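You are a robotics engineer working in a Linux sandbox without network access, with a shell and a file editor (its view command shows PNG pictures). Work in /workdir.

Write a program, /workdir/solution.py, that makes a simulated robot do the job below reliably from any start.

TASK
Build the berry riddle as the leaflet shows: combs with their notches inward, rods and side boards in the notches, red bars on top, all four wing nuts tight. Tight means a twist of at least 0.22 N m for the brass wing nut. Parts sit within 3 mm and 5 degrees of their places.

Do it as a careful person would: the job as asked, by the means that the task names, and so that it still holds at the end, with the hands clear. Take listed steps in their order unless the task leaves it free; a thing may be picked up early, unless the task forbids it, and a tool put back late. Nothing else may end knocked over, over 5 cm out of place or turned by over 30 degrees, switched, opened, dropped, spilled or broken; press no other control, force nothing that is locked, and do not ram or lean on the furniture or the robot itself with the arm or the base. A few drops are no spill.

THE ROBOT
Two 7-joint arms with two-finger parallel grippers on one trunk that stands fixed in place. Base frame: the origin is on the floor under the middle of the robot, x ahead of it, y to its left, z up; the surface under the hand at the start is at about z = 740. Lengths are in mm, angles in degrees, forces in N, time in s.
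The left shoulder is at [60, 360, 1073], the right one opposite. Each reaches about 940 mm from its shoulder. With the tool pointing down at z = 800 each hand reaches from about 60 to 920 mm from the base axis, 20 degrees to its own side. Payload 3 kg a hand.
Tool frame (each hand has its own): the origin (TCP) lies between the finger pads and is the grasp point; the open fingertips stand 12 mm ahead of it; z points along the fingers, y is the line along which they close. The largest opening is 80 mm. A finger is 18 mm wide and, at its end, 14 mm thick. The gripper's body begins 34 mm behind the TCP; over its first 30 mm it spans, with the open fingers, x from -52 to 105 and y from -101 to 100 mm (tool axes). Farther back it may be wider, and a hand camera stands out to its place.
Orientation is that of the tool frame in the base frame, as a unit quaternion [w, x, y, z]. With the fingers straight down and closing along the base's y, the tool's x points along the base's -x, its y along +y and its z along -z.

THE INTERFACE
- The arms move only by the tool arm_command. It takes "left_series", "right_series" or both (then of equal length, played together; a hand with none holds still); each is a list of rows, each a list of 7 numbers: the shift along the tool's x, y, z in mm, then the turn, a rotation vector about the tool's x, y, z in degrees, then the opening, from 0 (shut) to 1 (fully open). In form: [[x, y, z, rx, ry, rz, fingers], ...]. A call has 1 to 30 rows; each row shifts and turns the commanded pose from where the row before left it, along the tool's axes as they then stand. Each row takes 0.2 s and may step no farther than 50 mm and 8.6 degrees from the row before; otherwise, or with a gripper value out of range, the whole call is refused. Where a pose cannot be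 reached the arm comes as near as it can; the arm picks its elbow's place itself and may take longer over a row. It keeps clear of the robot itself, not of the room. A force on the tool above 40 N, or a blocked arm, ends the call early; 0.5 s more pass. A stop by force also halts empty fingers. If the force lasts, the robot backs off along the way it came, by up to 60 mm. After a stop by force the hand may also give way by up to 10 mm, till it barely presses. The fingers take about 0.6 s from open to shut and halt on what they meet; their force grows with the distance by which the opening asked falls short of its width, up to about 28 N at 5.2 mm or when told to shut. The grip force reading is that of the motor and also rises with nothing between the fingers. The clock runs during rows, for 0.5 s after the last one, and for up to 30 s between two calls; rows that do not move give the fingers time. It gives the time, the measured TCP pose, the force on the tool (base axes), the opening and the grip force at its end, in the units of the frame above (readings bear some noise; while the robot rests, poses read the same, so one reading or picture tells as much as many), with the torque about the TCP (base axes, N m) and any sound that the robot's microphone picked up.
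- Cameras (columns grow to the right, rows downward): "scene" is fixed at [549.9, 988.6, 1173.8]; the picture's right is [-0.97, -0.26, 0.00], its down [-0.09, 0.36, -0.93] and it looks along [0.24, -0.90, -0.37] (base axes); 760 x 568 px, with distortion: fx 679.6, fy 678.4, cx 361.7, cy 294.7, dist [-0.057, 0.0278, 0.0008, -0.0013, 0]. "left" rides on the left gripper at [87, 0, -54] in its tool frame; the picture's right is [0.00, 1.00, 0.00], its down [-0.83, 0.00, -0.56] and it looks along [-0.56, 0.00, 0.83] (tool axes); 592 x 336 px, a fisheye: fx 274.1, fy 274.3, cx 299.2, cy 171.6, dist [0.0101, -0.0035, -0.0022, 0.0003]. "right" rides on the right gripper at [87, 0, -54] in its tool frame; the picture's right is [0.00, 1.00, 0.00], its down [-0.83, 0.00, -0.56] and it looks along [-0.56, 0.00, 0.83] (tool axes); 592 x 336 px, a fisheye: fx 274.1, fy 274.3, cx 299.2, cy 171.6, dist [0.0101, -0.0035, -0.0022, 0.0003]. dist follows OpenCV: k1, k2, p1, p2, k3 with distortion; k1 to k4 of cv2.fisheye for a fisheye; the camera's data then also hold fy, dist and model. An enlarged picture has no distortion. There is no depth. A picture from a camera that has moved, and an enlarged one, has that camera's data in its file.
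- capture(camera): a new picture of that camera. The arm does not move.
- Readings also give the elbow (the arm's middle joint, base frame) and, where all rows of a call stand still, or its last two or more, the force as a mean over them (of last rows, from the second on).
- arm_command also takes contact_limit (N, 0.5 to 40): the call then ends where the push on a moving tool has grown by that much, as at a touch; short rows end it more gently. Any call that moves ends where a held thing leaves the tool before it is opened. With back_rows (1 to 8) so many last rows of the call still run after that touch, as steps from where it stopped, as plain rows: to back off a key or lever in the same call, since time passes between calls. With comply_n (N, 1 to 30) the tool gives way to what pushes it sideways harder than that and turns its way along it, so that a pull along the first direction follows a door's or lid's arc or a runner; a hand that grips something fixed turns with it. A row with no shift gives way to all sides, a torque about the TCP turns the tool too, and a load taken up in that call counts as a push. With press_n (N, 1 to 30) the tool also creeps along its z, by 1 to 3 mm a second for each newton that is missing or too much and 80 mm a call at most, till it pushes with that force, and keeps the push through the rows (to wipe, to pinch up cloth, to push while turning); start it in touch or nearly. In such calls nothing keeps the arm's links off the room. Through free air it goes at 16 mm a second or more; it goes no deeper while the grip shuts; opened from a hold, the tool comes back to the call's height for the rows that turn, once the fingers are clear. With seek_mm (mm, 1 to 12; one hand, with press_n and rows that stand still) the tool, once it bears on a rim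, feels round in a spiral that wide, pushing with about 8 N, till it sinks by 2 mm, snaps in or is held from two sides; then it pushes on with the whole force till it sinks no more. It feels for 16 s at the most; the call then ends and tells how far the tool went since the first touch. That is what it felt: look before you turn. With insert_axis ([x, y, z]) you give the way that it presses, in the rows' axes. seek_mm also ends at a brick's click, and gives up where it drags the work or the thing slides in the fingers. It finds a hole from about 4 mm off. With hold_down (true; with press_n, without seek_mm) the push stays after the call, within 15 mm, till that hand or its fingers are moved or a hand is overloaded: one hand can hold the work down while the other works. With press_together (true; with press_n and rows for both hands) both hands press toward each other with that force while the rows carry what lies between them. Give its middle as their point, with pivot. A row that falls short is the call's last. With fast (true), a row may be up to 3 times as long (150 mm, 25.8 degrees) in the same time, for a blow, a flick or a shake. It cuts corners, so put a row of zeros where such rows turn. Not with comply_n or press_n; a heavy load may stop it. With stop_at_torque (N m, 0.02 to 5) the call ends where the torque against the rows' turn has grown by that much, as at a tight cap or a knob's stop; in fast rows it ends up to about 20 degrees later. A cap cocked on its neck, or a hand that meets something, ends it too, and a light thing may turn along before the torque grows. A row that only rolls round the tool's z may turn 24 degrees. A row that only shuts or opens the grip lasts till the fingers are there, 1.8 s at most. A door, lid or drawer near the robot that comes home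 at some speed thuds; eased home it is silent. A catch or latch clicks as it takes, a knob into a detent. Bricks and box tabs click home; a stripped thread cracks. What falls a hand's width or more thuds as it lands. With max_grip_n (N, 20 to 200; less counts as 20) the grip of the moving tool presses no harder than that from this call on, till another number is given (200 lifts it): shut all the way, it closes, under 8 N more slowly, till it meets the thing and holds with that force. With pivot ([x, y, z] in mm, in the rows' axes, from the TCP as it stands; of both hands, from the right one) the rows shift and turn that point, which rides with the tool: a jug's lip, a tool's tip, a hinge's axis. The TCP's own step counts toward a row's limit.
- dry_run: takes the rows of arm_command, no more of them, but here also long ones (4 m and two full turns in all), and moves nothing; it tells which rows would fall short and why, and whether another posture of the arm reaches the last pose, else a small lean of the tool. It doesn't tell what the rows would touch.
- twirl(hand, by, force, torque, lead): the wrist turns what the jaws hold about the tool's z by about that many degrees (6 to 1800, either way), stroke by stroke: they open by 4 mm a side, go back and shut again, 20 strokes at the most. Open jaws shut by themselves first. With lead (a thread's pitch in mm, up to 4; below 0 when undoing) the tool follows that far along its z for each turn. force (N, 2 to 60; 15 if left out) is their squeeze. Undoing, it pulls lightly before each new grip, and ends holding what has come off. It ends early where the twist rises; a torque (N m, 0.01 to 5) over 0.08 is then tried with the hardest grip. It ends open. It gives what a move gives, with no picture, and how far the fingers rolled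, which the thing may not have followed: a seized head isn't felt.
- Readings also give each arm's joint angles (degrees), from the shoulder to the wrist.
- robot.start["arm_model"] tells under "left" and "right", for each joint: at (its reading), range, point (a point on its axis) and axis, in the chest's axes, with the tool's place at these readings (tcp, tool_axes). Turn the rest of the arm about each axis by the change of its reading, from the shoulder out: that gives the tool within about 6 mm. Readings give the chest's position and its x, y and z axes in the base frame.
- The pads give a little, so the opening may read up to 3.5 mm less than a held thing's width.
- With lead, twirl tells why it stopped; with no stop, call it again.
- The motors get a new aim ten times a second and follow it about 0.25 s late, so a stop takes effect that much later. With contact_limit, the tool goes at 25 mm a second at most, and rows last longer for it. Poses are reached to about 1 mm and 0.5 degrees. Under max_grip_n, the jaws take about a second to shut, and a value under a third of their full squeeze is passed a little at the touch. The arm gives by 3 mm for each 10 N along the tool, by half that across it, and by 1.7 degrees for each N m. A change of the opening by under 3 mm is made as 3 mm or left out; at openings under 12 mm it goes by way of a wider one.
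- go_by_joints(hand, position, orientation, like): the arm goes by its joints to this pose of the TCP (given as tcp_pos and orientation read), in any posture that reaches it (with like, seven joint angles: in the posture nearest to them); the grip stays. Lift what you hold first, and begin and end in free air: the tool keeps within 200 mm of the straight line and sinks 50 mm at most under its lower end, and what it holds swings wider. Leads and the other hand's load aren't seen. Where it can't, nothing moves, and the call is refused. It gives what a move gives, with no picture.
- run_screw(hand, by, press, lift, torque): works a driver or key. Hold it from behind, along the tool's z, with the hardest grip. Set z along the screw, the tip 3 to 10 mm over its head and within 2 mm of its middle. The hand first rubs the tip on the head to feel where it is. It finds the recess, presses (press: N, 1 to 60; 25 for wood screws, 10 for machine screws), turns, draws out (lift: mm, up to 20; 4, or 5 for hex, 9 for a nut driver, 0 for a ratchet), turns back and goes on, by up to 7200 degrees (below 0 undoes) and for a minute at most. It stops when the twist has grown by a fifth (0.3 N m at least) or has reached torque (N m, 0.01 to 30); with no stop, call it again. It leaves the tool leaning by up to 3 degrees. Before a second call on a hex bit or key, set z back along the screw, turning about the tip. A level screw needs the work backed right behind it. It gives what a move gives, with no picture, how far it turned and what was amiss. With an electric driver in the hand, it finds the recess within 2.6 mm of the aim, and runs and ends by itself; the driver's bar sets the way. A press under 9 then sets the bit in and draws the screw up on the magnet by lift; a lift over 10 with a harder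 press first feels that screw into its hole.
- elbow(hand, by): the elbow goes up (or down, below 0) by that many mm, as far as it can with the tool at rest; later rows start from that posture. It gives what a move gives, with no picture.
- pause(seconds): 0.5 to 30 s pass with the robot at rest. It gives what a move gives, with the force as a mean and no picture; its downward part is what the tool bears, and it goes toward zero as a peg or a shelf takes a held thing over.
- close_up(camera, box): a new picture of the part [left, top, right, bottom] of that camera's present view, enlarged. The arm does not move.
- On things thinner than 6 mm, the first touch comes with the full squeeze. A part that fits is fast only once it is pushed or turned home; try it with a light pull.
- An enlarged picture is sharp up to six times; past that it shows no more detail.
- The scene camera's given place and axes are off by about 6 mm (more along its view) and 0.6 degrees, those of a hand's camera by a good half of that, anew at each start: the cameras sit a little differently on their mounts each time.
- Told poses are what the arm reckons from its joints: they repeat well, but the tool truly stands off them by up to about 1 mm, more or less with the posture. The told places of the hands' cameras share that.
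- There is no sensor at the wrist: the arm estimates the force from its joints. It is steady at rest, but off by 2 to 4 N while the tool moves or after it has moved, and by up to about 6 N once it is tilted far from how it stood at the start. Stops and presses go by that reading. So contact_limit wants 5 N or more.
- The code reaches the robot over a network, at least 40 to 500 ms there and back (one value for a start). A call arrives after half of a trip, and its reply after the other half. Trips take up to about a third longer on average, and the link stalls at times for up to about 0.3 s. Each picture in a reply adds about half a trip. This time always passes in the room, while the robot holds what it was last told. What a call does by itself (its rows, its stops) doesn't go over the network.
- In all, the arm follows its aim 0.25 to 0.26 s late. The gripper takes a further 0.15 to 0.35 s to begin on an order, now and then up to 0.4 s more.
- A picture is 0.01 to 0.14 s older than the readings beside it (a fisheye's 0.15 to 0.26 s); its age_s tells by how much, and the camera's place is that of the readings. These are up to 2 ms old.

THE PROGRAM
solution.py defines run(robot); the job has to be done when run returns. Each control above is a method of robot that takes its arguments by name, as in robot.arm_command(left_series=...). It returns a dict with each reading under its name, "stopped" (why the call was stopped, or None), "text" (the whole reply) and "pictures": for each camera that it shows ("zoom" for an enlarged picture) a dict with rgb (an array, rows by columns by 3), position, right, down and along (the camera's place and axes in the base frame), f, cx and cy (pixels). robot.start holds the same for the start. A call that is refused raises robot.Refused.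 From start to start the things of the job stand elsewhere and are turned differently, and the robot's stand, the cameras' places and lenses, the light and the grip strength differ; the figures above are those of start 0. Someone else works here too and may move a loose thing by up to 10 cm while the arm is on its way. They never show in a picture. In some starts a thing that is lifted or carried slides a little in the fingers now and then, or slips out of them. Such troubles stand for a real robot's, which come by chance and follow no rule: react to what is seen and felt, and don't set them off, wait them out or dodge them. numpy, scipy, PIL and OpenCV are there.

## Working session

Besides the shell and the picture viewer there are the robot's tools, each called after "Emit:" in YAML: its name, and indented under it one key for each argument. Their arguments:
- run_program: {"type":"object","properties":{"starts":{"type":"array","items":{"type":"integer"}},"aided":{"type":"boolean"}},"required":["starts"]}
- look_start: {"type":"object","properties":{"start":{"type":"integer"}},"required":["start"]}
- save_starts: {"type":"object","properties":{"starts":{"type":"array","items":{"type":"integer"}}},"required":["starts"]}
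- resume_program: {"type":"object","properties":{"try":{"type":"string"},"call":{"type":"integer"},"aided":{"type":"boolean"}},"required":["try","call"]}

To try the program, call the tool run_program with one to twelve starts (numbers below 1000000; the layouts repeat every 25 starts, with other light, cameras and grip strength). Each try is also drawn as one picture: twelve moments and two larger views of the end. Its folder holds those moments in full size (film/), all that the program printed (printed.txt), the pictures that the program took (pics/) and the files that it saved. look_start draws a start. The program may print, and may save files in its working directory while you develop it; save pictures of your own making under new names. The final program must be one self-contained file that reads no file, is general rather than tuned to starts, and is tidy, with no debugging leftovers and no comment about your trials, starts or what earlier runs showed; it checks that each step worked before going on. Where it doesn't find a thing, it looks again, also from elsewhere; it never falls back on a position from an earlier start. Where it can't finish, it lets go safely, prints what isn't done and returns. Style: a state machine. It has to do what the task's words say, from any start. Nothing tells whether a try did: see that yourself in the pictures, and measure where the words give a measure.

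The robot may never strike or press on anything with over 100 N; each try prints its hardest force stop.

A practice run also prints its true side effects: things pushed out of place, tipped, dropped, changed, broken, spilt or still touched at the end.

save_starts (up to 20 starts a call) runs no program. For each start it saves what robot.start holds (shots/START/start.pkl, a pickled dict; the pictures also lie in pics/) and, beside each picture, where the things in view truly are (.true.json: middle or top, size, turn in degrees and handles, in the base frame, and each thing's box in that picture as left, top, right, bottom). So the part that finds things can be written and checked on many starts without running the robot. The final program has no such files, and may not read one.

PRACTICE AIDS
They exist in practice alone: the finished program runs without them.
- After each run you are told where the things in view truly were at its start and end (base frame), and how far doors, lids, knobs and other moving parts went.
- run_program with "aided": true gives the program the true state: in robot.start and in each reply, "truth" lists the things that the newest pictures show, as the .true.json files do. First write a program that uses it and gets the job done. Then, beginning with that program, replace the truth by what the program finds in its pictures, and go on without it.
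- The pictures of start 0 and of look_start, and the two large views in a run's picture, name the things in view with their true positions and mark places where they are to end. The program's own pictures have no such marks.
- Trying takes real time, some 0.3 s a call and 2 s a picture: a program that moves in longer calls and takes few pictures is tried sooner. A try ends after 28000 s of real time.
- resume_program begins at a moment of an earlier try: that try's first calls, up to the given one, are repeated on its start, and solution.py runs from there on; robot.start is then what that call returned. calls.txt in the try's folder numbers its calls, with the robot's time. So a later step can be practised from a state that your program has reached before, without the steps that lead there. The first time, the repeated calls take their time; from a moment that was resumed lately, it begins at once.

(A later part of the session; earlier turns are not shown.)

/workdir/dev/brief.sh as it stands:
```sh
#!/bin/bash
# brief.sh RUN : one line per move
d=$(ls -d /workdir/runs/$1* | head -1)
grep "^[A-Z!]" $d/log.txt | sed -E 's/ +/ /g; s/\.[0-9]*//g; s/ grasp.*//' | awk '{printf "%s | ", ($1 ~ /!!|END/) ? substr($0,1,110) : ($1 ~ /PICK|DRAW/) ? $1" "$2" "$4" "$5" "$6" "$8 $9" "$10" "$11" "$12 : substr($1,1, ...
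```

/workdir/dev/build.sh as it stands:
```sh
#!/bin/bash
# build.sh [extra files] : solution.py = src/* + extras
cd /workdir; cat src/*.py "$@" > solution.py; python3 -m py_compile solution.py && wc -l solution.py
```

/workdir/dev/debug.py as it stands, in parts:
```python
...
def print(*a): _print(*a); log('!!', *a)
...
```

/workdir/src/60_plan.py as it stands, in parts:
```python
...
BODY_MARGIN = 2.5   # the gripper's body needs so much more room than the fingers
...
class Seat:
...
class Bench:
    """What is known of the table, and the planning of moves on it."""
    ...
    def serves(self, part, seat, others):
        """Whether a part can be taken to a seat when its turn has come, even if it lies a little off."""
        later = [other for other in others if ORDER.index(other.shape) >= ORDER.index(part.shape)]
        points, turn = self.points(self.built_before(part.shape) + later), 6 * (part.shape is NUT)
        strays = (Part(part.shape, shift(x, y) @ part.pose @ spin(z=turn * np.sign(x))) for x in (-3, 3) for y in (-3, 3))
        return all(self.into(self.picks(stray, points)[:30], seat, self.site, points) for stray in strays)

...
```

```bash
cd /workdir; sleep 20; tail -3 /tmp/p1.txt; dev/build.sh dev/debug.py
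```

```text
10 n15; y0; bd l (600,296,-90); bd r (660,-292,-90); drag c4; relay nut r (650,-196,-60) t5
11 n15; y0; nut r (620,-196,60); bd l (600,296,-90); bd r (670,-400,-90); drag c4; nut:r o2 p-15 g12 c34 t7
12 n15; y0; nut r (660,-280,30); bd r (720,-340,180); bd r (730,-448,180); drag c4; nut:r o2 p-15 g12 c50 t4
2512 solution.py
```

Emit:
run_program:
  starts: [100,112,113,114,115,116,117,118,119,120,121,122]
  aided: true

```text
start 100: the program ran to its end; ended at 1484 s after 792 calls; force stops 0; side effects: none; picture: runs/038_start100/film.png
truly, at the start (base frame, mm): riddle base middle [838.0, -4.0, 785.0], turned -72.0 degrees; birch rod middle [825.0, 480.0, 746.0], turned -19.0 degrees; birch rod middle [770.0, 388.0, 758.0], turned 0.0 degrees; birch rod middle [770.0, 347.0, 758.0], turned 0.0 degrees; birch rod middle [770.0, 304.0, 758.0], turned 0.0 degrees; birch rod middle [770.0, 263.0, 758.0], turned 0.0 degrees; birch rod middle [770.0, 222.0, 758.0], turned 0.0 degrees; birch rod middle [770.0, 183.0, 758.0], turned 0.0 degrees; notched comb middle [800.0, -193.0, 750.0], turned -86.0 degrees; side board middle [631.0, 22.0, 759.0], turned -79.0 degrees; clamp bar middle [815.0, -286.0, 753.0], turned -90.0 degrees; notched comb middle [820.0, -241.0, 750.0], turned 90.0 degrees; side board middle [678.0, -30.0, 759.0], turned -90.0 degrees; clamp bar middle [878.0, -379.0, 753.0], turned -55.0 degrees; brass wing nut middle [609.0, -181.0, 750.0], turned -18.0 degrees; brass wing nut middle [659.0, -246.0, 750.0], turned -3.0 degrees
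truly, at the end (base frame, mm): riddle base middle [680.0, -3.0, 785.0], turned -90.0 degrees; birch rod middle [731.0, -2.0, 786.0], turned -90.0 degrees; birch rod middle [697.0, -3.0, 786.0], turned -90.0 degrees; birch rod middle [663.0, -3.0, 786.0], turned -91.0 degrees; birch rod middle [629.0, -2.0, 786.0], turned -91.0 degrees; birch rod middle [714.0, -2.0, 786.0], turned -91.0 degrees; birch rod middle [680.0, -3.0, 786.0], turned 89.0 degrees; birch rod middle [646.0, -3.0, 786.0], turned 89.0 degrees; notched comb middle [679.0, -121.0, 782.0], turned -90.0 degrees; side board middle [614.0, -2.0, 799.0], turned -91.0 degrees; clamp bar middle [679.0, -121.0, 805.0], turned -90.0 degrees; notched comb middle [681.0, 116.0, 782.0], turned 90.0 degrees; side board middle [746.0, -3.0, 799.0], turned -91.0 degrees; clamp bar middle [681.0, 116.0, 805.0], turned -91.0 degrees; brass wing nut middle [597.0, 115.0, 828.0], turned 44.0 degrees; brass wing nut middle [763.0, 115.0, 828.0], turned -178.0 degrees
A nut is tight, at 0.44 N m.
A nut is tight, at 0.42 N m.
A nut is tight, at 0.53 N m.
A nut is tight, at 0.46 N m.

start 112: the program ran to its end; ended at 1679 s after 893 calls; force stops 0; side effects: none; picture: runs/038_start112/film.png
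truly, at the start (base frame, mm): riddle base middle [809.0, -10.0, 785.0], turned -90.0 degrees; birch rod middle [821.0, 431.0, 756.0], turned -6.0 degrees; birch rod middle [770.0, 388.0, 758.0], turned 0.0 degrees; birch rod middle [770.0, 347.0, 758.0], turned 0.0 degrees; birch rod middle [770.0, 304.0, 758.0], turned 0.0 degrees; birch rod middle [770.0, 263.0, 758.0], turned 0.0 degrees; birch rod middle [770.0, 222.0, 758.0], turned 0.0 degrees; birch rod middle [770.0, 183.0, 758.0], turned 0.0 degrees; notched comb middle [798.0, -188.0, 750.0], turned -87.0 degrees; side board middle [620.0, 0.0, 759.0], turned -83.0 degrees; clamp bar middle [806.0, -294.0, 753.0], turned -87.0 degrees; notched comb middle [816.0, -242.0, 750.0], turned 91.0 degrees; side board middle [671.0, -42.0, 759.0], turned -88.0 degrees; clamp bar middle [861.0, -399.0, 753.0], turned -92.0 degrees; brass wing nut middle [611.0, -188.0, 750.0], turned -5.0 degrees; brass wing nut middle [640.0, -224.0, 750.0], turned -11.0 degrees
truly, at the end (base frame, mm): riddle base middle [681.0, -2.0, 785.0], turned -90.0 degrees; birch rod middle [697.0, -1.0, 786.0], turned -90.0 degrees; birch rod middle [731.0, 0.0, 786.0], turned -90.0 degrees; birch rod middle [663.0, -1.0, 786.0], turned -90.0 degrees; birch rod middle [629.0, 0.0, 786.0], turned -90.0 degrees; birch rod middle [714.0, -1.0, 786.0], turned -90.0 degrees; birch rod middle [680.0, -1.0, 786.0], turned -90.0 degrees; birch rod middle [646.0, -2.0, 786.0], turned -90.0 degrees; notched comb middle [680.0, -120.0, 782.0], turned -90.0 degrees; side board middle [614.0, -1.0, 799.0], turned -90.0 degrees; clamp bar middle [682.0, -120.0, 805.0], turned -90.0 degrees; notched comb middle [679.0, 117.0, 782.0], turned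 90.0 degrees; side board middle [746.0, -1.0, 799.0], turned -90.0 degrees; clamp bar middle [681.0, 117.0, 805.0], turned -90.0 degrees; brass wing nut middle [597.0, 116.0, 828.0], turned 44.0 degrees; brass wing nut middle [763.0, 117.0, 828.0], turned -169.0 degrees
A nut is tight, at 0.40 N m.
A nut is tight, at 0.52 N m.
A nut is tight, at 0.47 N m.
A nut is tight, at 0.50 N m.

start 113: the program ran to its end; ended at 1960 s after 846 calls; force stops 0; side effects: none; picture: runs/038_start113/film.png
truly, at the start (base frame, mm): riddle base middle [863.0, -18.0, 785.0], turned -87.0 degrees; birch rod middle [774.0, 472.0, 746.0], turned 3.0 degrees; birch rod middle [762.0, 387.0, 758.0], turned 0.0 degrees; birch rod middle [770.0, 347.0, 758.0], turned 0.0 degrees; birch rod middle [770.0, 304.0, 758.0], turned 0.0 degrees; birch rod middle [770.0, 263.0, 758.0], turned 0.0 degrees; birch rod middle [770.0, 222.0, 758.0], turned 0.0 degrees; birch rod middle [839.0, 148.0, 746.0], turned -3.0 degrees; notched comb middle [839.0, -195.0, 750.0], turned -89.0 degrees; side board middle [617.0, 37.0, 759.0], turned -79.0 degrees; clamp bar middle [841.0, -289.0, 753.0], turned -87.0 degrees; notched comb middle [832.0, -238.0, 750.0], turned 90.0 degrees; side board middle [706.0, -15.0, 759.0], turned -98.0 degrees; clamp bar middle [804.0, -368.0, 753.0], turned -106.0 degrees; brass wing nut middle [628.0, -139.0, 750.0], turned 0.0 degrees; brass wing nut middle [698.0, -181.0, 750.0], turned 10.0 degrees
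truly, at the end (base frame, mm): riddle base middle [683.0, -1.0, 785.0], turned -91.0 degrees; birch rod middle [734.0, -2.0, 786.0], turned -91.0 degrees; birch rod middle [700.0, -2.0, 786.0], turned -91.0 degrees; birch rod middle [666.0, -1.0, 786.0], turned -91.0 degrees; birch rod middle [632.0, -1.0, 786.0], turned -91.0 degrees; birch rod middle [717.0, -2.0, 786.0], turned -91.0 degrees; birch rod middle [683.0, -1.0, 786.0], turned -91.0 degrees; birch rod middle [649.0, 0.0, 786.0], turned -91.0 degrees; notched comb middle [681.0, -120.0, 782.0], turned -91.0 degrees; side board middle [617.0, 0.0, 799.0], turned -91.0 degrees; clamp bar middle [684.0, 117.0, 805.0], turned -91.0 degrees; notched comb middle [685.0, 118.0, 782.0], turned 89.0 degrees; side board middle [749.0, -1.0, 799.0], turned -91.0 degrees; clamp bar middle [681.0, -120.0, 805.0], turned -91.0 degrees; brass wing nut middle [598.0, -118.0, 828.0], turned -34.0 degrees; brass wing nut middle [767.0, 116.0, 828.0], turned 47.0 degrees
A nut is tight, at 0.93 N m.
A nut is tight, at 0.72 N m.
A nut is tight, at 0.42 N m.
A nut is tight, at 0.52 N m.

start 114: the program ran to its end; ended at 1365 s after 742 calls; force stops 0; side effects: none; picture: runs/038_start114/film.png
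truly, at the start (base frame, mm): riddle base middle [845.0, -7.0, 785.0], turned -100.0 degrees; birch rod middle [783.0, 467.0, 746.0], turned -5.0 degrees; birch rod middle [770.0, 388.0, 758.0], turned 0.0 degrees; birch rod middle [770.0, 347.0, 758.0], turned 0.0 degrees; birch rod middle [770.0, 304.0, 758.0], turned 0.0 degrees; birch rod middle [770.0, 263.0, 758.0], turned 0.0 degrees; birch rod middle [770.0, 222.0, 758.0], turned 0.0 degrees; birch rod middle [770.0, 183.0, 758.0], turned 0.0 degrees; notched comb middle [798.0, -190.0, 750.0], turned -85.0 degrees; side board middle [613.0, -56.0, 759.0], turned -88.0 degrees; clamp bar middle [815.0, -295.0, 753.0], turned -84.0 degrees; notched comb middle [820.0, -241.0, 750.0], turned 90.0 degrees; side board middle [667.0, -48.0, 759.0], turned -95.0 degrees; clamp bar middle [832.0, -380.0, 753.0], turned -72.0 degrees; brass wing nut middle [647.0, -218.0, 750.0], turned -10.0 degrees; brass wing nut middle [621.0, -279.0, 750.0], turned -12.0 degrees
truly, at the end (base frame, mm): riddle base middle [683.0, 1.0, 785.0], turned -90.0 degrees; birch rod middle [733.0, 1.0, 786.0], turned -91.0 degrees; birch rod middle [699.0, 1.0, 786.0], turned -91.0 degrees; birch rod middle [665.0, 1.0, 786.0], turned -91.0 degrees; birch rod middle [631.0, 1.0, 786.0], turned -91.0 degrees; birch rod middle [716.0, 1.0, 786.0], turned -91.0 degrees; birch rod middle [682.0, 1.0, 786.0], turned -91.0 degrees; birch rod middle [648.0, 1.0, 786.0], turned -91.0 degrees; notched comb middle [681.0, -118.0, 782.0], turned -90.0 degrees; side board middle [748.0, 1.0, 799.0], turned -91.0 degrees; clamp bar middle [682.0, -118.0, 805.0], turned -90.0 degrees; notched comb middle [684.0, 120.0, 782.0], turned 90.0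 degrees; side board middle [616.0, 1.0, 799.0], turned -91.0 degrees; clamp bar middle [684.0, 120.0, 805.0], turned -91.0 degrees; brass wing nut middle [767.0, 119.0, 828.0], turned -167.0 degrees; brass wing nut middle [765.0, -117.0, 828.0], turned -46.0 degrees
A nut is tight, at 0.47 N m.
A nut is tight, at 0.58 N m.
A nut is tight, at 0.49 N m.
A nut is tight, at 0.53 N m.

start 115: the program ran to its end; ended at 1436 s after 785 calls; force stops 0; side effects: none; picture: runs/038_start115/film.png
truly, at the start (base frame, mm): riddle base middle [811.0, -24.0, 785.0], turned -92.0 degrees; birch rod middle [724.0, 467.0, 746.0], turned 14.0 degrees; birch rod middle [770.0, 388.0, 758.0], turned 0.0 degrees; birch rod middle [770.0, 347.0, 758.0], turned 0.0 degrees; birch rod middle [770.0, 304.0, 758.0], turned 0.0 degrees; birch rod middle [770.0, 263.0, 758.0], turned 0.0 degrees; birch rod middle [770.0, 222.0, 758.0], turned 0.0 degrees; birch rod middle [770.0, 183.0, 758.0], turned 0.0 degrees; notched comb middle [820.0, -185.0, 750.0], turned -90.0 degrees; side board middle [652.0, 1.0, 759.0], turned -89.0 degrees; clamp bar middle [815.0, -287.0, 753.0], turned -88.0 degrees; notched comb middle [809.0, -231.0, 750.0], turned 89.0 degrees; side board middle [680.0, -28.0, 759.0], turned -89.0 degrees; clamp bar middle [818.0, -383.0, 753.0], turned -64.0 degrees; brass wing nut middle [620.0, -158.0, 750.0], turned 18.0 degrees; brass wing nut middle [667.0, -275.0, 750.0], turned 5.0 degrees
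truly, at the end (base frame, mm): riddle base middle [681.0, -2.0, 785.0], turned -91.0 degrees; birch rod middle [716.0, -2.0, 786.0], turned 89.0 degrees; birch rod middle [732.0, -2.0, 786.0], turned -91.0 degrees; birch rod middle [699.0, -1.0, 786.0], turned -91.0 degrees; birch rod middle [665.0, -1.0, 786.0], turned -91.0 degrees; birch rod middle [631.0, -1.0, 786.0], turned -91.0 degrees; birch rod middle [681.0, -2.0, 786.0], turned -91.0 degrees; birch rod middle [648.0, -1.0, 786.0], turned -91.0 degrees; notched comb middle [680.0, -121.0, 782.0], turned -91.0 degrees; side board middle [615.0, 0.0, 799.0], turned -91.0 degrees; clamp bar middle [679.0, -120.0, 805.0], turned -91.0 degrees; notched comb middle [683.0, 117.0, 782.0], turned 89.0 degrees; side board middle [747.0, -2.0, 799.0], turned -91.0 degrees; clamp bar middle [682.0, 117.0, 805.0], turned -91.0 degrees; brass wing nut middle [766.0, 115.0, 828.0], turned 37.0 degrees; brass wing nut middle [763.0, -121.0, 828.0], turned -10.0 degrees
A nut is tight, at 0.38 N m.
A nut is tight, at 0.41 N m.
A nut is tight, at 0.68 N m.
A nut is tight, at 0.50 N m.

start 116: the program ran to its end; ended at 1572 s after 783 calls; force stops 0; side effects: none; picture: runs/038_start116/film.png
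truly, at the start (base frame, mm): riddle base middle [812.0, 3.0, 785.0], turned -90.0 degrees; birch rod middle [785.0, 475.0, 746.0], turned 6.0 degrees; birch rod middle [770.0, 388.0, 758.0], turned 0.0 degrees; birch rod middle [770.0, 347.0, 758.0], turned 0.0 degrees; birch rod middle [770.0, 304.0, 758.0], turned 0.0 degrees; birch rod middle [770.0, 263.0, 758.0], turned 0.0 degrees; birch rod middle [770.0, 222.0, 758.0], turned 0.0 degrees; birch rod middle [770.0, 183.0, 758.0], turned 0.0 degrees; notched comb middle [809.0, -175.0, 750.0], turned -79.0 degrees; side board middle [591.0, -46.0, 759.0], turned -90.0 degrees; clamp bar middle [842.0, -311.0, 753.0], turned -89.0 degrees; notched comb middle [797.0, -249.0, 750.0], turned 80.0 degrees; side board middle [660.0, 18.0, 759.0], turned -100.0 degrees; clamp bar middle [799.0, -359.0, 753.0], turned -87.0 degrees; brass wing nut middle [672.0, -183.0, 750.0], turned 12.0 degrees; brass wing nut middle [617.0, -234.0, 750.0], turned -21.0 degrees
truly, at the end (base frame, mm): riddle base middle [682.0, 1.0, 785.0], turned -90.0 degrees; birch rod middle [700.0, 1.0, 786.0], turned -90.0 degrees; birch rod middle [734.0, 0.0, 786.0], turned -90.0 degrees; birch rod middle [666.0, 1.0, 786.0], turned -90.0 degrees; birch rod middle [632.0, 1.0, 786.0], turned -90.0 degrees; birch rod middle [717.0, 1.0, 786.0], turned -90.0 degrees; birch rod middle [683.0, 0.0, 786.0], turned -90.0 degrees; birch rod middle [649.0, 1.0, 786.0], turned -90.0 degrees; notched comb middle [683.0, -118.0, 782.0], turned -90.0 degrees; side board middle [617.0, 1.0, 799.0], turned -90.0 degrees; clamp bar middle [683.0, 120.0, 805.0], turned -90.0 degrees; notched comb middle [683.0, 120.0, 782.0], turned 90.0 degrees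; side board middle [749.0, 1.0, 799.0], turned -90.0 degrees; clamp bar middle [683.0, -118.0, 805.0], turned -90.0 degrees; brass wing nut middle [599.0, 119.0, 828.0], turned 55.0 degrees; brass wing nut middle [765.0, 119.0, 828.0], turned 120.0 degrees
PICK: the comb is not where it was
A nut is tight, at 0.51 N m.
A nut is tight, at 0.34 N m.
A nut is tight, at 0.57 N m.
A nut is tight, at 0.43 N m.

start 117: the program ran to its end; ended at 1352 s after 747 calls; force stops 0; side effects: none; picture: runs/038_start117/film.png
truly, at the start (base frame, mm): riddle base middle [809.0, -3.0, 785.0], turned -84.0 degrees; birch rod middle [886.0, 466.0, 746.0], turned -12.0 degrees; birch rod middle [770.0, 388.0, 758.0], turned 0.0 degrees; birch rod middle [770.0, 347.0, 758.0], turned 0.0 degrees; birch rod middle [774.0, 305.0, 758.0], turned 1.0 degrees; birch rod middle [770.0, 263.0, 758.0], turned 0.0 degrees; birch rod middle [770.0, 222.0, 758.0], turned 0.0 degrees; birch rod middle [770.0, 183.0, 758.0], turned 0.0 degrees; notched comb middle [842.0, -197.0, 750.0], turned -89.0 degrees; side board middle [635.0, -19.0, 759.0], turned -88.0 degrees; clamp bar middle [862.0, -291.0, 753.0], turned -86.0 degrees; notched comb middle [820.0, -241.0, 750.0], turned 90.0 degrees; side board middle [670.0, 13.0, 759.0], turned -93.0 degrees; clamp bar middle [853.0, -394.0, 753.0], turned -76.0 degrees; brass wing nut middle [666.0, -208.0, 750.0], turned -13.0 degrees; brass wing nut middle [722.0, -343.0, 750.0], turned 20.0 degrees
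truly, at the end (base frame, mm): riddle base middle [680.0, -3.0, 785.0], turned -90.0 degrees; birch rod middle [645.0, -4.0, 786.0], turned -90.0 degrees; birch rod middle [730.0, -3.0, 786.0], turned -90.0 degrees; birch rod middle [696.0, -3.0, 786.0], turned -90.0 degrees; birch rod middle [662.0, -3.0, 786.0], turned -90.0 degrees; birch rod middle [628.0, -3.0, 786.0], turned -90.0 degrees; birch rod middle [713.0, -4.0, 786.0], turned 90.0 degrees; birch rod middle [679.0, -3.0, 786.0], turned 90.0 degrees; notched comb middle [679.0, -122.0, 782.0], turned -90.0 degrees; side board middle [613.0, -3.0, 799.0], turned -90.0 degrees; clamp bar middle [680.0, 116.0, 805.0], turned -90.0 degrees; notched comb middle [680.0, 115.0, 782.0], turned 90.0 degrees; side board middle [745.0, -4.0, 799.0], turned -90.0 degrees; clamp bar middle [679.0, -122.0, 805.0], turned -90.0 degrees; brass wing nut middle [764.0, 115.0, 828.0], turned -165.0 degrees; brass wing nut middle [598.0, 115.0, 828.0], turned 10.0 degrees
A nut is tight, at 0.44 N m.
A nut is tight, at 0.63 N m.
A nut is tight, at 0.42 N m.
A nut is tight, at 0.56 N m.

start 118: the program ran to its end; ended at 1477 s after 800 calls; force stops 0; side effects: none; picture: runs/038_start118/film.png
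truly, at the start (base frame, mm): riddle base middle [849.0, 1.0, 785.0], turned -83.0 degrees; birch rod middle [802.0, 479.0, 746.0], turned 4.0 degrees; birch rod middle [770.0, 388.0, 758.0], turned 0.0 degrees; birch rod middle [770.0, 347.0, 758.0], turned 0.0 degrees; birch rod middle [770.0, 304.0, 758.0], turned 0.0 degrees; birch rod middle [770.0, 263.0, 758.0], turned 0.0 degrees; birch rod middle [785.0, 223.0, 758.0], turned 0.0 degrees; birch rod middle [770.0, 183.0, 758.0], turned 0.0 degrees; notched comb middle [796.0, -176.0, 750.0], turned -90.0 degrees; side board middle [620.0, 22.0, 759.0], turned -81.0 degrees; clamp bar middle [844.0, -312.0, 753.0], turned -90.0 degrees; notched comb middle [881.0, -262.0, 750.0], turned 84.0 degrees; side board middle [674.0, 20.0, 759.0], turned -93.0 degrees; clamp bar middle [827.0, -375.0, 753.0], turned -86.0 degrees; brass wing nut middle [730.0, -237.0, 750.0], turned -28.0 degrees; brass wing nut middle [643.0, -257.0, 750.0], turned -14.0 degrees
truly, at the end (base frame, mm): riddle base middle [679.0, -5.0, 785.0], turned -90.0 degrees; birch rod middle [661.0, -4.0, 786.0], turned -90.0 degrees; birch rod middle [729.0, -5.0, 786.0], turned -90.0 degrees; birch rod middle [695.0, -5.0, 786.0], turned -90.0 degrees; birch rod middle [627.0, -5.0, 786.0], turned -90.0 degrees; birch rod middle [712.0, -5.0, 786.0], turned -90.0 degrees; birch rod middle [644.0, -5.0, 786.0], turned 90.0 degrees; birch rod middle [679.0, -4.0, 786.0], turned 90.0 degrees; notched comb middle [678.0, -124.0, 782.0], turned -90.0 degrees; side board middle [612.0, -5.0, 799.0], turned -90.0 degrees; clamp bar middle [680.0, 114.0, 805.0], turned -90.0 degrees; notched comb middle [679.0, 114.0, 782.0], turned 90.0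 degrees; side board middle [744.0, -5.0, 799.0], turned -90.0 degrees; clamp bar middle [680.0, -124.0, 805.0], turned -90.0 degrees; brass wing nut middle [763.0, 113.0, 828.0], turned 138.0 degrees; brass wing nut middle [762.0, -123.0, 828.0], turned -51.0 degrees
A nut is tight, at 0.64 N m.
A nut is tight, at 0.54 N m.
A nut is tight, at 0.33 N m.
A nut is tight, at 0.70 N m.

start 119: the program ran to its end; ended at 1468 s after 784 calls; force stops 0; side effects: none; picture: runs/038_start119/film.png
truly, at the start (base frame, mm): riddle base middle [841.0, -4.0, 785.0], turned -85.0 degrees; birch rod middle [780.0, 480.0, 746.0], turned 0.0 degrees; birch rod middle [770.0, 388.0, 758.0], turned 0.0 degrees; birch rod middle [770.0, 347.0, 758.0], turned 0.0 degrees; birch rod middle [770.0, 304.0, 758.0], turned 0.0 degrees; birch rod middle [770.0, 263.0, 758.0], turned 0.0 degrees; birch rod middle [770.0, 222.0, 758.0], turned 0.0 degrees; birch rod middle [762.0, 182.0, 758.0], turned 0.0 degrees; notched comb middle [811.0, -193.0, 750.0], turned -85.0 degrees; side board middle [618.0, 16.0, 759.0], turned -85.0 degrees; clamp bar middle [816.0, -286.0, 753.0], turned -93.0 degrees; notched comb middle [820.0, -241.0, 750.0], turned 90.0 degrees; side board middle [668.0, -4.0, 759.0], turned -90.0 degrees; clamp bar middle [934.0, -359.0, 753.0], turned -98.0 degrees; brass wing nut middle [624.0, -220.0, 750.0], turned -35.0 degrees; brass wing nut middle [634.0, -278.0, 750.0], turned -3.0 degrees
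truly, at the end (base frame, mm): riddle base middle [681.0, -2.0, 785.0], turned -90.0 degrees; birch rod middle [732.0, -2.0, 786.0], turned -90.0 degrees; birch rod middle [699.0, -2.0, 786.0], turned -91.0 degrees; birch rod middle [665.0, -2.0, 786.0], turned -90.0 degrees; birch rod middle [631.0, -2.0, 786.0], turned -90.0 degrees; birch rod middle [715.0, -3.0, 786.0], turned -90.0 degrees; birch rod middle [647.0, -2.0, 786.0], turned -90.0 degrees; birch rod middle [682.0, -2.0, 786.0], turned -90.0 degrees; notched comb middle [681.0, -121.0, 782.0], turned -90.0 degrees; side board middle [616.0, -1.0, 799.0], turned -90.0 degrees; clamp bar middle [681.0, -121.0, 805.0], turned -90.0 degrees; notched comb middle [682.0, 117.0, 782.0], turned 90.0 degrees; side board middle [747.0, -3.0, 799.0], turned -90.0 degrees; clamp bar middle [682.0, 117.0, 805.0], turned -90.0 degrees; brass wing nut middle [765.0, 116.0, 828.0], turned -143.0 degrees; brass wing nut middle [599.0, 116.0, 828.0], turned -8.0 degrees
PICK: the part has slipped out of the left hand
A nut is tight, at 0.60 N m.
A nut is tight, at 0.52 N m.
A nut is tight, at 0.59 N m.
A nut is tight, at 0.41 N m.

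start 120: the program ran to its end; ended at 1590 s after 750 calls; force stops 0; side effects: none; picture: runs/038_start120/film.png
truly, at the start (base frame, mm): riddle base middle [825.0, -9.0, 785.0], turned -81.0 degrees; birch rod middle [710.0, 468.0, 746.0], turned 22.0 degrees; birch rod middle [770.0, 388.0, 758.0], turned 0.0 degrees; birch rod middle [770.0, 347.0, 758.0], turned 0.0 degrees; birch rod middle [770.0, 304.0, 758.0], turned 0.0 degrees; birch rod middle [770.0, 263.0, 758.0], turned 0.0 degrees; birch rod middle [770.0, 222.0, 758.0], turned 0.0 degrees; birch rod middle [770.0, 183.0, 758.0], turned 0.0 degrees; notched comb middle [824.0, -187.0, 750.0], turned -93.0 degrees; side board middle [644.0, -19.0, 759.0], turned -86.0 degrees; clamp bar middle [822.0, -298.0, 753.0], turned -95.0 degrees; notched comb middle [806.0, -233.0, 750.0], turned 92.0 degrees; side board middle [678.0, -30.0, 759.0], turned -90.0 degrees; clamp bar middle [829.0, -398.0, 753.0], turned -98.0 degrees; brass wing nut middle [643.0, -192.0, 750.0], turned 6.0 degrees; brass wing nut middle [649.0, -237.0, 750.0], turned -21.0 degrees
truly, at the end (base frame, mm): riddle base middle [680.0, 0.0, 785.0], turned -90.0 degrees; birch rod middle [715.0, -1.0, 786.0], turned 90.0 degrees; birch rod middle [732.0, 0.0, 786.0], turned -90.0 degrees; birch rod middle [697.0, 0.0, 786.0], turned -90.0 degrees; birch rod middle [664.0, -1.0, 786.0], turned -90.0 degrees; birch rod middle [630.0, 0.0, 786.0], turned -90.0 degrees; birch rod middle [681.0, 0.0, 786.0], turned -90.0 degrees; birch rod middle [647.0, 0.0, 786.0], turned -90.0 degrees; notched comb middle [680.0, -119.0, 782.0], turned -90.0 degrees; side board middle [615.0, 1.0, 799.0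], turned -90.0 degrees; clamp bar middle [680.0, -119.0, 805.0], turned -90.0 degrees; notched comb middle [681.0, 119.0, 782.0], turned 90.0 degrees; side board middle [747.0, 0.0, 799.0], turned -90.0 degrees; clamp bar middle [681.0, 119.0, 805.0], turned -90.0 degrees; brass wing nut middle [764.0, 118.0, 828.0], turned -167.0 degrees; brass wing nut middle [763.0, -118.0, 828.0], turned -50.0 degrees
A nut is tight, at 0.63 N m.
A nut is tight, at 0.36 N m.
A nut is tight, at 0.57 N m.
A nut is tight, at 0.60 N m.

start 121: the program ran to its end; ended at 1394 s after 752 calls; force stops 0; side effects: none; picture: runs/038_start121/film.png
truly, at the start (base frame, mm): riddle base middle [864.0, 12.0, 785.0], turned -100.0 degrees; birch rod middle [771.0, 477.0, 746.0], turned 2.0 degrees; birch rod middle [770.0, 388.0, 758.0], turned 0.0 degrees; birch rod middle [770.0, 347.0, 758.0], turned 0.0 degrees; birch rod middle [770.0, 304.0, 758.0], turned 0.0 degrees; birch rod middle [770.0, 263.0, 758.0], turned 0.0 degrees; birch rod middle [770.0, 222.0, 758.0], turned 0.0 degrees; birch rod middle [770.0, 183.0, 758.0], turned 0.0 degrees; notched comb middle [808.0, -185.0, 750.0], turned -88.0 degrees; side board middle [650.0, -49.0, 759.0], turned -88.0 degrees; clamp bar middle [846.0, -295.0, 753.0], turned -93.0 degrees; notched comb middle [836.0, -235.0, 750.0], turned 94.0 degrees; side board middle [704.0, -5.0, 759.0], turned -83.0 degrees; clamp bar middle [828.0, -397.0, 753.0], turned -72.0 degrees; brass wing nut middle [627.0, -203.0, 750.0], turned -23.0 degrees; brass wing nut middle [683.0, -241.0, 750.0], turned -21.0 degrees
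truly, at the end (base frame, mm): riddle base middle [684.0, 2.0, 785.0], turned -90.0 degrees; birch rod middle [735.0, 2.0, 786.0], turned -90.0 degrees; birch rod middle [701.0, 2.0, 786.0], turned -90.0 degrees; birch rod middle [668.0, 2.0, 786.0], turned -90.0 degrees; birch rod middle [633.0, 2.0, 786.0], turned -90.0 degrees; birch rod middle [719.0, 2.0, 786.0], turned -90.0 degrees; birch rod middle [684.0, 1.0, 786.0], turned -90.0 degrees; birch rod middle [651.0, 2.0, 786.0], turned -90.0 degrees; notched comb middle [684.0, -117.0, 782.0], turned -90.0 degrees; side board middle [751.0, 3.0, 799.0], turned -90.0 degrees; clamp bar middle [684.0, -117.0, 805.0], turned -90.0 degrees; notched comb middle [685.0, 121.0, 782.0], turned 90.0 degrees; side board middle [619.0, 1.0, 799.0], turned -90.0 degrees; clamp bar middle [684.0, 121.0, 805.0], turned -90.0 degrees; brass wing nut middle [767.0, 120.0, 828.0], turned 3.0 degrees; brass wing nut middle [766.0, -116.0, 828.0], turned -39.0 degrees
A nut is tight, at 0.46 N m.
A nut is tight, at 0.87 N m.
A nut is tight, at 0.78 N m.
A nut is tight, at 0.57 N m.

start 122: the program ran to its end; ended at 1848 s after 908 calls; force stops 0; side effects: none; picture: runs/038_start122/film.png
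truly, at the start (base frame, mm): riddle base middle [840.0, 28.0, 785.0], turned -91.0 degrees; birch rod middle [813.0, 478.0, 746.0], turned -12.0 degrees; birch rod middle [770.0, 388.0, 758.0], turned 0.0 degrees; birch rod middle [770.0, 347.0, 758.0], turned 0.0 degrees; birch rod middle [770.0, 304.0, 758.0], turned 0.0 degrees; birch rod middle [770.0, 263.0, 758.0], turned 0.0 degrees; birch rod middle [770.0, 222.0, 758.0], turned 0.0 degrees; birch rod middle [770.0, 183.0, 758.0], turned 0.0 degrees; notched comb middle [823.0, -173.0, 750.0], turned -95.0 degrees; side board middle [602.0, -112.0, 759.0], turned -93.0 degrees; clamp bar middle [798.0, -310.0, 753.0], turned -90.0 degrees; notched comb middle [818.0, -260.0, 750.0], turned 88.0 degrees; side board middle [677.0, -52.0, 759.0], turned -84.0 degrees; clamp bar middle [863.0, -376.0, 753.0], turned -104.0 degrees; brass wing nut middle [663.0, -232.0, 750.0], turned -5.0 degrees; brass wing nut middle [628.0, -278.0, 750.0], turned 8.0 degrees
truly, at the end (base frame, mm): riddle base middle [681.0, 2.0, 785.0], turned -90.0 degrees; birch rod middle [733.0, 1.0, 786.0], turned -90.0 degrees; birch rod middle [699.0, 1.0, 786.0], turned -90.0 degrees; birch rod middle [631.0, 1.0, 786.0], turned -90.0 degrees; birch rod middle [716.0, 1.0, 786.0], turned -90.0 degrees; birch rod middle [682.0, 1.0, 786.0], turned -90.0 degrees; birch rod middle [648.0, 1.0, 786.0], turned 90.0 degrees; birch rod middle [665.0, 1.0, 786.0], turned 90.0 degrees; notched comb middle [682.0, -117.0, 782.0], turned -90.0 degrees; side board middle [617.0, 3.0, 799.0], turned -90.0 degrees; clamp bar middle [681.0, 121.0, 805.0], turned -90.0 degrees; notched comb middle [682.0, 121.0, 782.0], turned 90.0 degrees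; side board middle [748.0, 3.0, 799.0], turned -90.0 degrees; clamp bar middle [682.0, -117.0, 805.0], turned -90.0 degrees; brass wing nut middle [765.0, 120.0, 828.0], turned 36.0 degrees; brass wing nut middle [598.0, -116.0, 828.0], turned -20.0 degrees
PICK: the comb is not where it was
APPROACH: the part has slipped out of the left hand
PICK: a rod has been moved
PICK: a rod has been moved
PICK: a rod has been moved
PICK: a rod has been moved
PICK: a rod has been moved
A nut is tight, at 0.67 N m.
A nut is tight, at 0.48 N m.
A nut is tight, at 0.43 N m.
A nut is tight, at 0.48 N m.
```

```bash
cd /workdir; dev/brief.sh 038_start122 | cut -c1-260 | head -40; grep -n "found\|!!\|^PICK\|search" runs/038_start122/log.txt | sed -n '8,60p' | cut -c1-420
```

```text
CALc0 | CALc11 | SURc22 | CHOc31 | 
PICK c31 r135 right board [603 -112 740 87 | PARc42 | CHOc50 | 
PICK c50 r164 right board [678-52 740 95 0 | PARc60 | CHOc68 | 
DRAW_BASE c68 r189 left base [83927 739 88 0 | SURc81 | CHOc90 | 
PICK c90 r239 right comb [823 -173 739 -5 | !! PICK: the comb is not where it was | RECc94 | SURc95 | CHOc104 | 
PICK c104 r322 right comb [759 -158 739 -4 | APPc115 | AIMc117 | ENTc120 | SEAc122 | CHEc127 | CHOc131 | 
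PICK c131 r368 right comb [818 -260 740 178 | PARc141 | CHOc149 | 
PICK c149 r397 right comb [789 -522 740 -179 | APPc159 | AIMc161 | ENTc164 | SEAc166 | CHEc171 | CHOc175 | 
PICK c175 r435 left rod [813478 746 168 0 | APPc186 | AIMc188 | ENTc191 | SEAc193 | CHEc196 | CHOc200 | 
PICK c200 r468 left rod [770388 758 0 0 | APPc210 | AIMc212 | ENTc215 | SEAc217 | CHEc220 | CHOc224 | 
PICK c224 r497 left rod [769347 758 0 0 | APPc234 | !! APPROACH: the part has slipped out of the left hand | RECc235 | CHEc235 | SURc239 | CHOc248 | 
PICK c248 r542 left rod [770183 758 0 0 | !! PICK: a rod has been moved | RECc251 | CHEc251 | SURc255 | CHOc264 | 
PICK c264 r588 left rod [769182 759 0 0] | !! PICK: a rod has been moved | RECc267 | CHEc267 | SURc271 | CHOc280 | 
PICK c280 r772 left rod [769303 758 0 0 | !! PICK: a rod has been moved | RECc283 | CHEc283 | SURc289 | CHOc298 | 
PICK c298 r822 left rod [769304 758 0 0 | !! PICK: a rod has been moved | RECc301 | CHEc301 | SURc305 | CHOc314 | 
PICK c314 r863 left rod [770182 758 0 0 | APPc325 | AIMc327 | ENTc330 | SEAc332 | CHEc335 | CHOc339 | 
PICK c339 r897 left rod [769303 758 0 0 | !! PICK: a rod has been moved | RECc341 | CHEc341 | SURc345 | CHOc354 | 
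PICK c354 r1077 left rod [754268 770 149 0] | PARc365 | RECc371 | CHEc372 | SURc378 | CHOc387 | 
PICK c387 r1133 left rod [741477 746 89 0 | APPc398 | AIMc400 | ENTc403 | SEAc405 | CHEc408 | CHOc412 | 
PICK c412 r1166 left rod [770304 758 0 0 | APPc422 | AIMc424 | ENTc428 | SEAc430 | CHEc432 | CHOc436 | 
PICK c436 r1193 left rod [770265 758 0 0 | APPc446 | AIMc448 | ENTc451 | SEAc453 | CHEc455 | CHOc459 | 
PICK c459 r1219 left rod [770222 758 0 0 | APPc469 | AIMc471 | ENTc474 | SEAc476 | CHEc478 | CHOc482 | 
PICK c482 r1244 right board [740 -459 740 0 | APPc493 | AIMc495 | ENTc499 | SEAc501 | CHEc504 | CHOc508 | 
PICK c508 r1276 right board [859 -219 740 -0 | APPc518 | AIMc520 | ENTc523 | SEAc525 | CHEc528 | CHOc532 | 
PICK c532 r1306 right bar [865 -375 740 165 | APPc542 | AIMc544 | ENTc548 | APPc551 | AIMc553 | ENTc556 | SEAc561 | CHEc564 | CHOc568 | 
PICK c568 r1352 right bar [799 -310 740 0 | APPc578 | AIMc580 | ENTc583 | SEAc588 | CHEc591 | CHOc595 | 
PICK c595 r1390 right nut [629 -278 740 8 | APPc605 | AIMc607 | ENTc610 | SEAc612 | TIGc613 | CHOc671 | 
PICK c671 r1563 right nut [642 -413 740 172 | APPc682 | AIMc684 | ENTc687 | SEAc689 | TIGc690 | CHOc742 | 
PICK c742 r1763 right nut [665 -331 740 160 | APPc753 | AIMc755 | ENTc759 | SEAc761 | TIGc762 | CHOc816 | 
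PICK c816 r1948 right nut [664 -232 740 -4 | PARc827 | CHOc835 | 
PICK c835 r1972 left nut [600 -207 740 28 | APPc846 | AIMc848 | ENTc851 | SEAc853 | TIGc854 | CHOc906 | 
FINc906 | !! A nut is tight, at 0 N m | !! A nut is tight, at 0 N m | !! A nut is tight, at 0 N m | !! A nut is tight, at 0 N m | END c908 t1848 r2169 {'left': array([ 2, -2, 0, -0, 0, -0]), 'right': array([-0, -3, -1, 0, 0, -0])} | 
71:!! PICK: the comb is not where it was
75:    found 17 bar 865 -376 740 y166 t0; bar 799 -310 740 y0 t0; comb 760 -159 740 y-5 t0; comb 819 -260 740 y178 t0; rod 770 183 758 y0 t0; rod 770 348 758 y0 t0; rod 770 304 758 y0 t0; rod 770 263 758 y0 t0; board 859 -219 740 y0 t0; rod 770 222 758 y0 t0; rod 770 388 758 y0 t0; rod 813 478 746 y168 t0; board 740 -459 740 y0 t0; nut 642 -413 740 y172 t0; nut 664 -233 740 y-4 t0; nut 629 -278 740 y8 t0; nut 665 -33
77:PICK c104 t233 r322 right comb at [ 759.96 -158.58  739.98   -4.86    0.  ] to [ 681.68 -116.93  772.      0.31    0.  ] grasp [-51.   0.  15.] gap 36.0000000098425 short 0 roll 0
109:PICK c131 t297 r368 right comb at [ 818.81 -260.44  740.    178.21    0.  ] to [ 790. -520.  740.  180.    0.] grasp [-73.46   0.    29.05] gap 30.000000012643888 short 0 roll 0
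128:PICK c149 t329 r397 right comb at [ 789.71 -522.38  740.   -179.85    0.  ] to [ 680.96  119.36  772.01 -179.3     0.  ] grasp [-34.   0.  15.] gap 36.00000000606286 short 0 roll 0
159:PICK c175 t369 r435 left rod at [813.35 478.1  746.   168.07   0.  ] to [733.33   2.21 786.04  90.54   0.  ] grasp [-38.    0.    8.2] gap 24.000000000023885 short 0 roll 0
189:PICK c200 t409 r468 left rod at [770.26 388.37 758.02   0.34   0.  ] to [697.     1.58 786.02 -89.62   0.  ] grasp [-38.    0.    8.2] gap 24.00000000003028 short 0 roll 0
220:PICK c224 t444 r497 left rod at [769.86 347.6  758.03   0.04   0.  ] to [663.     1.22 786.01 -89.57   0.  ] grasp [-38.    0.    8.2] gap 24.000000000094538 short 0 roll 0
235:!! APPROACH: the part has slipped out of the left hand
251:    found 13 bar 865 -376 740 y166 t0; bar 799 -311 740 y0 t0; board 741 -460 740 y0 t0; rod 770 183 758 y0 t0; board 860 -219 740 y0 t0; rod 770 222 758 y0 t0; rod 770 265 758 y0 t0; rod 770 304 758 y0 t0; rod 755 285 746 y149 t0; nut 643 -414 740 y172 t0; nut 666 -332 740 y161 t0; nut 629 -279 740 y8 t0; nut 665 -233 740 y-4 t0
253:PICK c248 t483 r542 left rod at [770.38 183.14 758.04   0.09   0.  ] to [662.91   1.31 786.    90.44   0.  ] grasp [-38.    0.    8.2] gap 24.000000000019995 short 0 roll 0
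256:!! PICK: a rod has been moved
272:    found 13 bar 799 -311 740 y0 t0; bar 865 -376 740 y166 t0; rod 770 183 759 y0 t0; board 859 -219 740 y0 t0; rod 770 304 758 y0 t0; rod 770 265 758 y0 t0; rod 770 222 758 y0 t0; board 740 -460 740 y0 t0; rod 759 282 746 y149 t0; nut 642 -414 740 y172 t0; nut 664 -233 740 y-4 t0; nut 629 -278 740 y9 t0; nut 666 -331 740 y160 t0
274:PICK c264 t526 r588 left rod at [769.94 182.88 759.06   0.11   0.07] to [662.91   1.25 786.03  90.43   0.  ] grasp [-38.    0.    8.2] gap 24.0 short 0 roll 0
277:!! PICK: a rod has been moved
697:    found 13 bar 800 -311 740 y0 t0; bar 865 -376 740 y166 t0; board 741 -460 740 y0 t0; rod 770 183 758 y0 t0; board 860 -220 740 y-0 t0; rod 770 222 758 y0 t0; rod 769 265 758 y0 t0; rod 769 304 758 y0 t0; rod 756 284 746 y149 t0; nut 666 -332 740 y162 t0; nut 629 -279 740 y8 t0; nut 643 -414 740 y172 t0; nut 665 -233 740 y-3 t0
699:PICK c280 t573 r772 left rod at [769.38 303.88 758.02   0.09   0.  ] to [663.36   1.02 786.03  90.36   0.  ] grasp [-38.    0.    8.2] gap 24.00000000001451 short 0 roll 0
702:!! PICK: a rod has been moved
719:    found 13 bar 865 -375 740 y166 t0; bar 799 -311 740 y0 t0; board 741 -460 740 y0 t0; rod 770 183 758 y0 t0; board 860 -219 740 y-0 t0; rod 770 222 758 y0 t0; rod 770 265 758 y0 t0; rod 770 304 758 y0 t0; rod 755 285 746 y149 t0; nut 643 -414 740 y172 t0; nut 666 -331 740 y161 t0; nut 629 -279 740 y9 t0; nut 665 -233 740 y-4 t0
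721:PICK c298 t641 r822 left rod at [769.79 304.27 758.02   0.1    0.  ] to [663.22   1.05 786.01  90.4    0.  ] grasp [-38.    0.    8.2] gap 24.00000000000947 short 0 roll 0
724:!! PICK: a rod has been moved
740:    found 13 bar 799 -311 740 y0 t0; bar 865 -376 740 y166 t0; rod 770 183 758 y0 t0; board 859 -220 740 y0 t0; rod 770 265 758 y0 t0; rod 770 221 758 y0 t0; rod 770 304 758 y0 t0; board 740 -460 740 y0 t0; rod 757 276 758 y149 t0; nut 642 -414 740 y172 t0; nut 664 -233 740 y-3 t0; nut 629 -279 740 y9 t0; nut 666 -332 740 y159 t0
742:PICK c314 t685 r863 left rod at [770.28 182.59 758.04   0.11   0.  ] to [662.62   1.47 786.05  90.39   0.  ] grasp [-38.    0.    8.2] gap 24.000000000005745 short 0 roll 0
774:PICK c339 t738 r897 left rod at [769.89 303.74 758.02   0.16   0.  ] to [628.99  -0.32 786.02  90.49   0.  ] grasp [-38.    0.    8.2] gap 24.000000000006473 short 0 roll 0
777:!! PICK: a rod has been moved
1197:    found 12 rod 755 269 770 y149 t0; bar 865 -375 740 y166 t0; bar 800 -310 740 y0 t0; board 741 -460 740 y0 t0; board 860 -219 740 y-0 t0; rod 770 222 758 y0 t0; rod 770 265 758 y0 t0; rod 769 304 758 y0 t0; nut 643 -414 740 y172 t0; nut 666 -331 740 y161 t0; nut 629 -278 740 y8 t0; nut 665 -233 740 y-4 t0
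1199:PICK c354 t767 r1077 left rod at [754.76 268.84 770.5  149.09   0.18] to [740. 476. 746.  90.   0.] grasp [-38.    0.    8.2] gap 24.0 short 0 roll 0
1226:    found 12 bar 865 -375 740 y166 t0; bar 799 -310 740 y0 t0; board 740 -460 740 y0 t0; rod 770 265 758 y0 t0; rod 770 222 758 y0 t0; board 860 -219 740 y-0 t0; rod 770 305 758 y0 t0; rod 741 477 746 y90 t0; nut 643 -414 740 y172 t0; nut 666 -331 740 y161 t0; nut 629 -278 740 y8 t0; nut 665 -233 740 y-4 t0
1228:PICK c387 t854 r1133 left rod at [741.33 477.4  746.    89.81   0.  ] to [630.09   0.93 786.03  90.38   0.  ] grasp [-38.    0.    8.2] gap 24.000000000071445 short 0 roll 0
1261:PICK c412 t901 r1166 left rod at [770.   304.72 758.02   0.1    0.  ] to [714.25   0.98 786.03 -89.54   0.  ] grasp [-38.    0.    8.2] gap 24.00000000000456 short 11.5 roll 0
1294:PICK c436 t937 r1193 left rod at [770.21 265.36 758.03   0.12   0.  ] to [680.34   0.84 786.06 -89.52   0.  ] grasp [-38.    0.    8.2] gap 24.000000000040735 short 11.5 roll 0
1328:PICK c459 t970 r1219 left rod at [770.09 222.2  758.04   0.12   0.  ] to [646.57   0.62 786.03  90.39   0.  ] grasp [-38.    0.    8.2] gap 24.000000000009763 short 11.5 roll 0
1363:PICK c482 t1005 r1244 right board at [ 740.44 -459.63  740.      0.17    0.  ] to [614.35   0.32 780.03  90.44   0.  ] grasp [-38.    0.   33.5] gap 20.00000001972358 short 0 roll 0
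1400:PICK c508 t1046 r1276 right board at [ 859.93 -219.38  740.01   -0.02    0.  ] to [749.02   2.56 779.97  90.58   0.  ] grasp [-38.    0.   33.5] gap 20.000000017995788 short 0 roll 0
1438:PICK c532 t1083 r1306 right bar at [ 865.16 -375.39  740.    165.74    0.  ] to [ 684.16 -116.26  791.96 -179.41    0.  ] grasp [-34.   0.  17.] gap 36.00000000375019 short 0 roll 0
1481:PICK c568 t1139 r1352 right bar at [ 799.23 -310.49  740.      0.08    0.  ] to [681.96 118.99 792.07   0.57   0.  ] grasp [-34.   0.  17.] gap 36.00000000485889 short 0 roll 0
1510:PICK c595 t1180 r1390 right nut at [ 629.15 -278.35  740.      8.15    0.  ] to [ 601.63 -117.48  818.07   30.59    0.  ] grasp [ 0.   0.  13.6] gap 28.500000000787605 short 0 roll 0
1553:PICK c671 t1338 r1563 right nut at [ 642.58 -413.86  740.    172.01    0.  ] to [ 597.94  119.    818.   -149.47    0.  ] grasp [ 0.   0.  13.6] gap 28.50000000000929 short 0 roll 0
1596:PICK c742 t1495 r1763 right nut at [ 665.61 -331.37  740.    160.72    0.  ] to [ 767.22 -115.21  818.02 -179.58    0.  ] grasp [ 0.   0.  13.6] gap 28.50000000121584 short 0 roll 0
1648:PICK c816 t1652 r1948 right nut at [ 664.66 -232.72  740.     -4.4     0.  ] to [ 600. -208.  740.   30.    0.] grasp [ 0.  0. 18.] gap 47.80000000233254 short 0 roll 0
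1676:PICK c835 t1689 r1972 left nut at [ 600.63 -207.14  740.     28.8     0.  ] to [765.09 119.   818.    90.09   0.  ] grasp [-1.4   0.   14.61] gap 28.50000003536201 short 0 roll 0
1719:!! A nut is tight, at 0.67 N m.
1720:!! A nut is tight, at 0.48 N m.
1721:!! A nut is tight, at 0.43 N m.
1722:!! A nut is tight, at 0.48 N m.
```

```bash
cd /workdir; for r in runs/038*; do echo -n "${r#runs/038_start}: "; grep -h "^PICK.* nut at" $r/log.txt | python3 -c "
import sys,re
for l in sys.stdin:
    v=re.findall(r'\[([^\]]*)\]',l); a,b,g=[list(map(float,x.split())) for x in v[:3]]
    print(l.split()[4][0],'(%.0f %.0f)->(%.0f %.0f%s)'%(a[0],a[1],b[0],b[1],'' if b[2]<745 else ' B'),'g%.1f'%g[0],end='; ')
"; echo; done; grep -n "def colour_share" -A25 solution.py
```

```text
100: l (609 -179)->(610 200) g0.0; l (611 200)->(599 117 B) g0.0; r (737 -380)->(595 -121 B) g0.0; r (653 -310)->(763 -122 B) g0.0; l (659 -244)->(750 188) g-4.0; l (751 188)->(766 117 B) g1.1; 
112: l (611 -188)->(610 200) g0.0; r (689 -340)->(599 -119 B) g0.0; l (609 201)->(600 117 B) g0.0; r (653 -424)->(763 -120 B) g0.0; r (640 -225)->(610 212) g3.0; l (611 212)->(765 117 B) g1.1; 
113: r (699 -182)->(620 188) g0.0; l (628 -140)->(610 248) g0.0; l (611 249)->(601 -119 B) g0.0; r (790 -441)->(602 117 B) g0.0; l (620 188)->(767 116 B) g0.0; r (617 -243)->(764 -120 B) g0.0; 
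114: r (682 -335)->(600 -116 B) g0.0; r (625 -341)->(601 121 B) g0.0; r (622 -280)->(766 -115 B) g0.0; r (648 -219)->(620 200) g3.0; l (621 200)->(768 120 B) g0.0; 
115: r (619 -158)->(610 188) g0.0; r (610 -250)->(597 -119 B) g0.0; r (672 -422)->(598 117 B) g0.0; r (667 -274)->(764 -119 B) g0.0; l (611 188)->(762 116 B) g0.0; 
116: r (671 -183)->(610 200) g0.0; r (650 -390)->(600 -117 B) g0.0; l (610 199)->(597 119 B) g0.0; r (626 -331)->(765 -117 B) g0.0; r (617 -234)->(610 188) g1.8; l (610 188)->(762 119 B) g1.1; 
117: r (722 -342)->(598 116 B) g0.0; r (642 -362)->(597 -120 B) g0.0; r (630 -278)->(764 -120 B) g0.0; r (666 -208)->(620 200) g3.0; l (620 200)->(764 116 B) g0.0; 
118: r (621 -406)->(597 -122 B) g0.0; r (631 -322)->(595 114 B) g0.0; r (643 -257)->(763 -122 B) g0.0; r (730 -237)->(600 -208) g-4.0; l (600 -209)->(760 113 B) g1.8; 
119: r (635 -398)->(599 -118 B) g0.0; r (634 -278)->(600 118 B) g0.0; r (772 -401)->(765 -118 B) g0.0; r (625 -220)->(600 -208) g-4.0; l (600 -208)->(766 118 B) g-1.4; 
120: r (676 -376)->(599 -119 B) g0.0; r (634 -287)->(598 117 B) g0.0; r (650 -236)->(765 -117 B) g0.0; r (644 -191)->(620 200) g3.0; l (620 200)->(764 118 B) g0.0; 
121: r (627 -204)->(610 188) g0.0; r (635 -311)->(601 -116 B) g0.0; r (695 -336)->(598 121 B) g0.0; r (683 -241)->(767 -114 B) g0.0; l (610 188)->(766 120 B) g1.1; 
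122: r (629 -278)->(602 -117 B) g0.0; r (643 -414)->(598 119 B) g0.0; r (666 -331)->(767 -115 B) g0.0; r (665 -233)->(600 -208) g0.0; l (601 -207)->(765 119 B) g-1.4; 
755:def colour_share(views, colour, solid, others):
756-    """How much of what the views would show of a solid has a colour; None where they show too little of it."""
757-    hits = total = 0
758-    for view in views:
759-        boxes, pose = solid
760-        mask = cover(view, [(boxes[boxes[:, 1, 2] > 3], pose)], -0.5) & ~cover(view, others + view.screens, 0.5)
761-        hits, total = hits + view.colours[colour][mask].sum(), total + mask.sum()
762-    return hits / total if total > 60 else None
763-
764-
765-def hull(mask):
766-    filled = np.zeros(mask.shape, np.uint8)
767-    if mask.any():
768-        cv2.fillConvexPoly(filled, cv2.convexHull(cv2.findNonZero(mask.astype(np.uint8))), 1)
769-    return filled > 0
770-
771-
772-def patches_of(mask, least):
773-    """The connected patches of at least so many cells."""
774-    labels, _ = ndimage.label(mask)
775-    return [labels == label for label in 1 + np.flatnonzero(np.bincount(labels.ravel())[1:] >= least)]
776-
777-
778-class Survey:
779-    """What a set of views from above tells of the table."""
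780-
```

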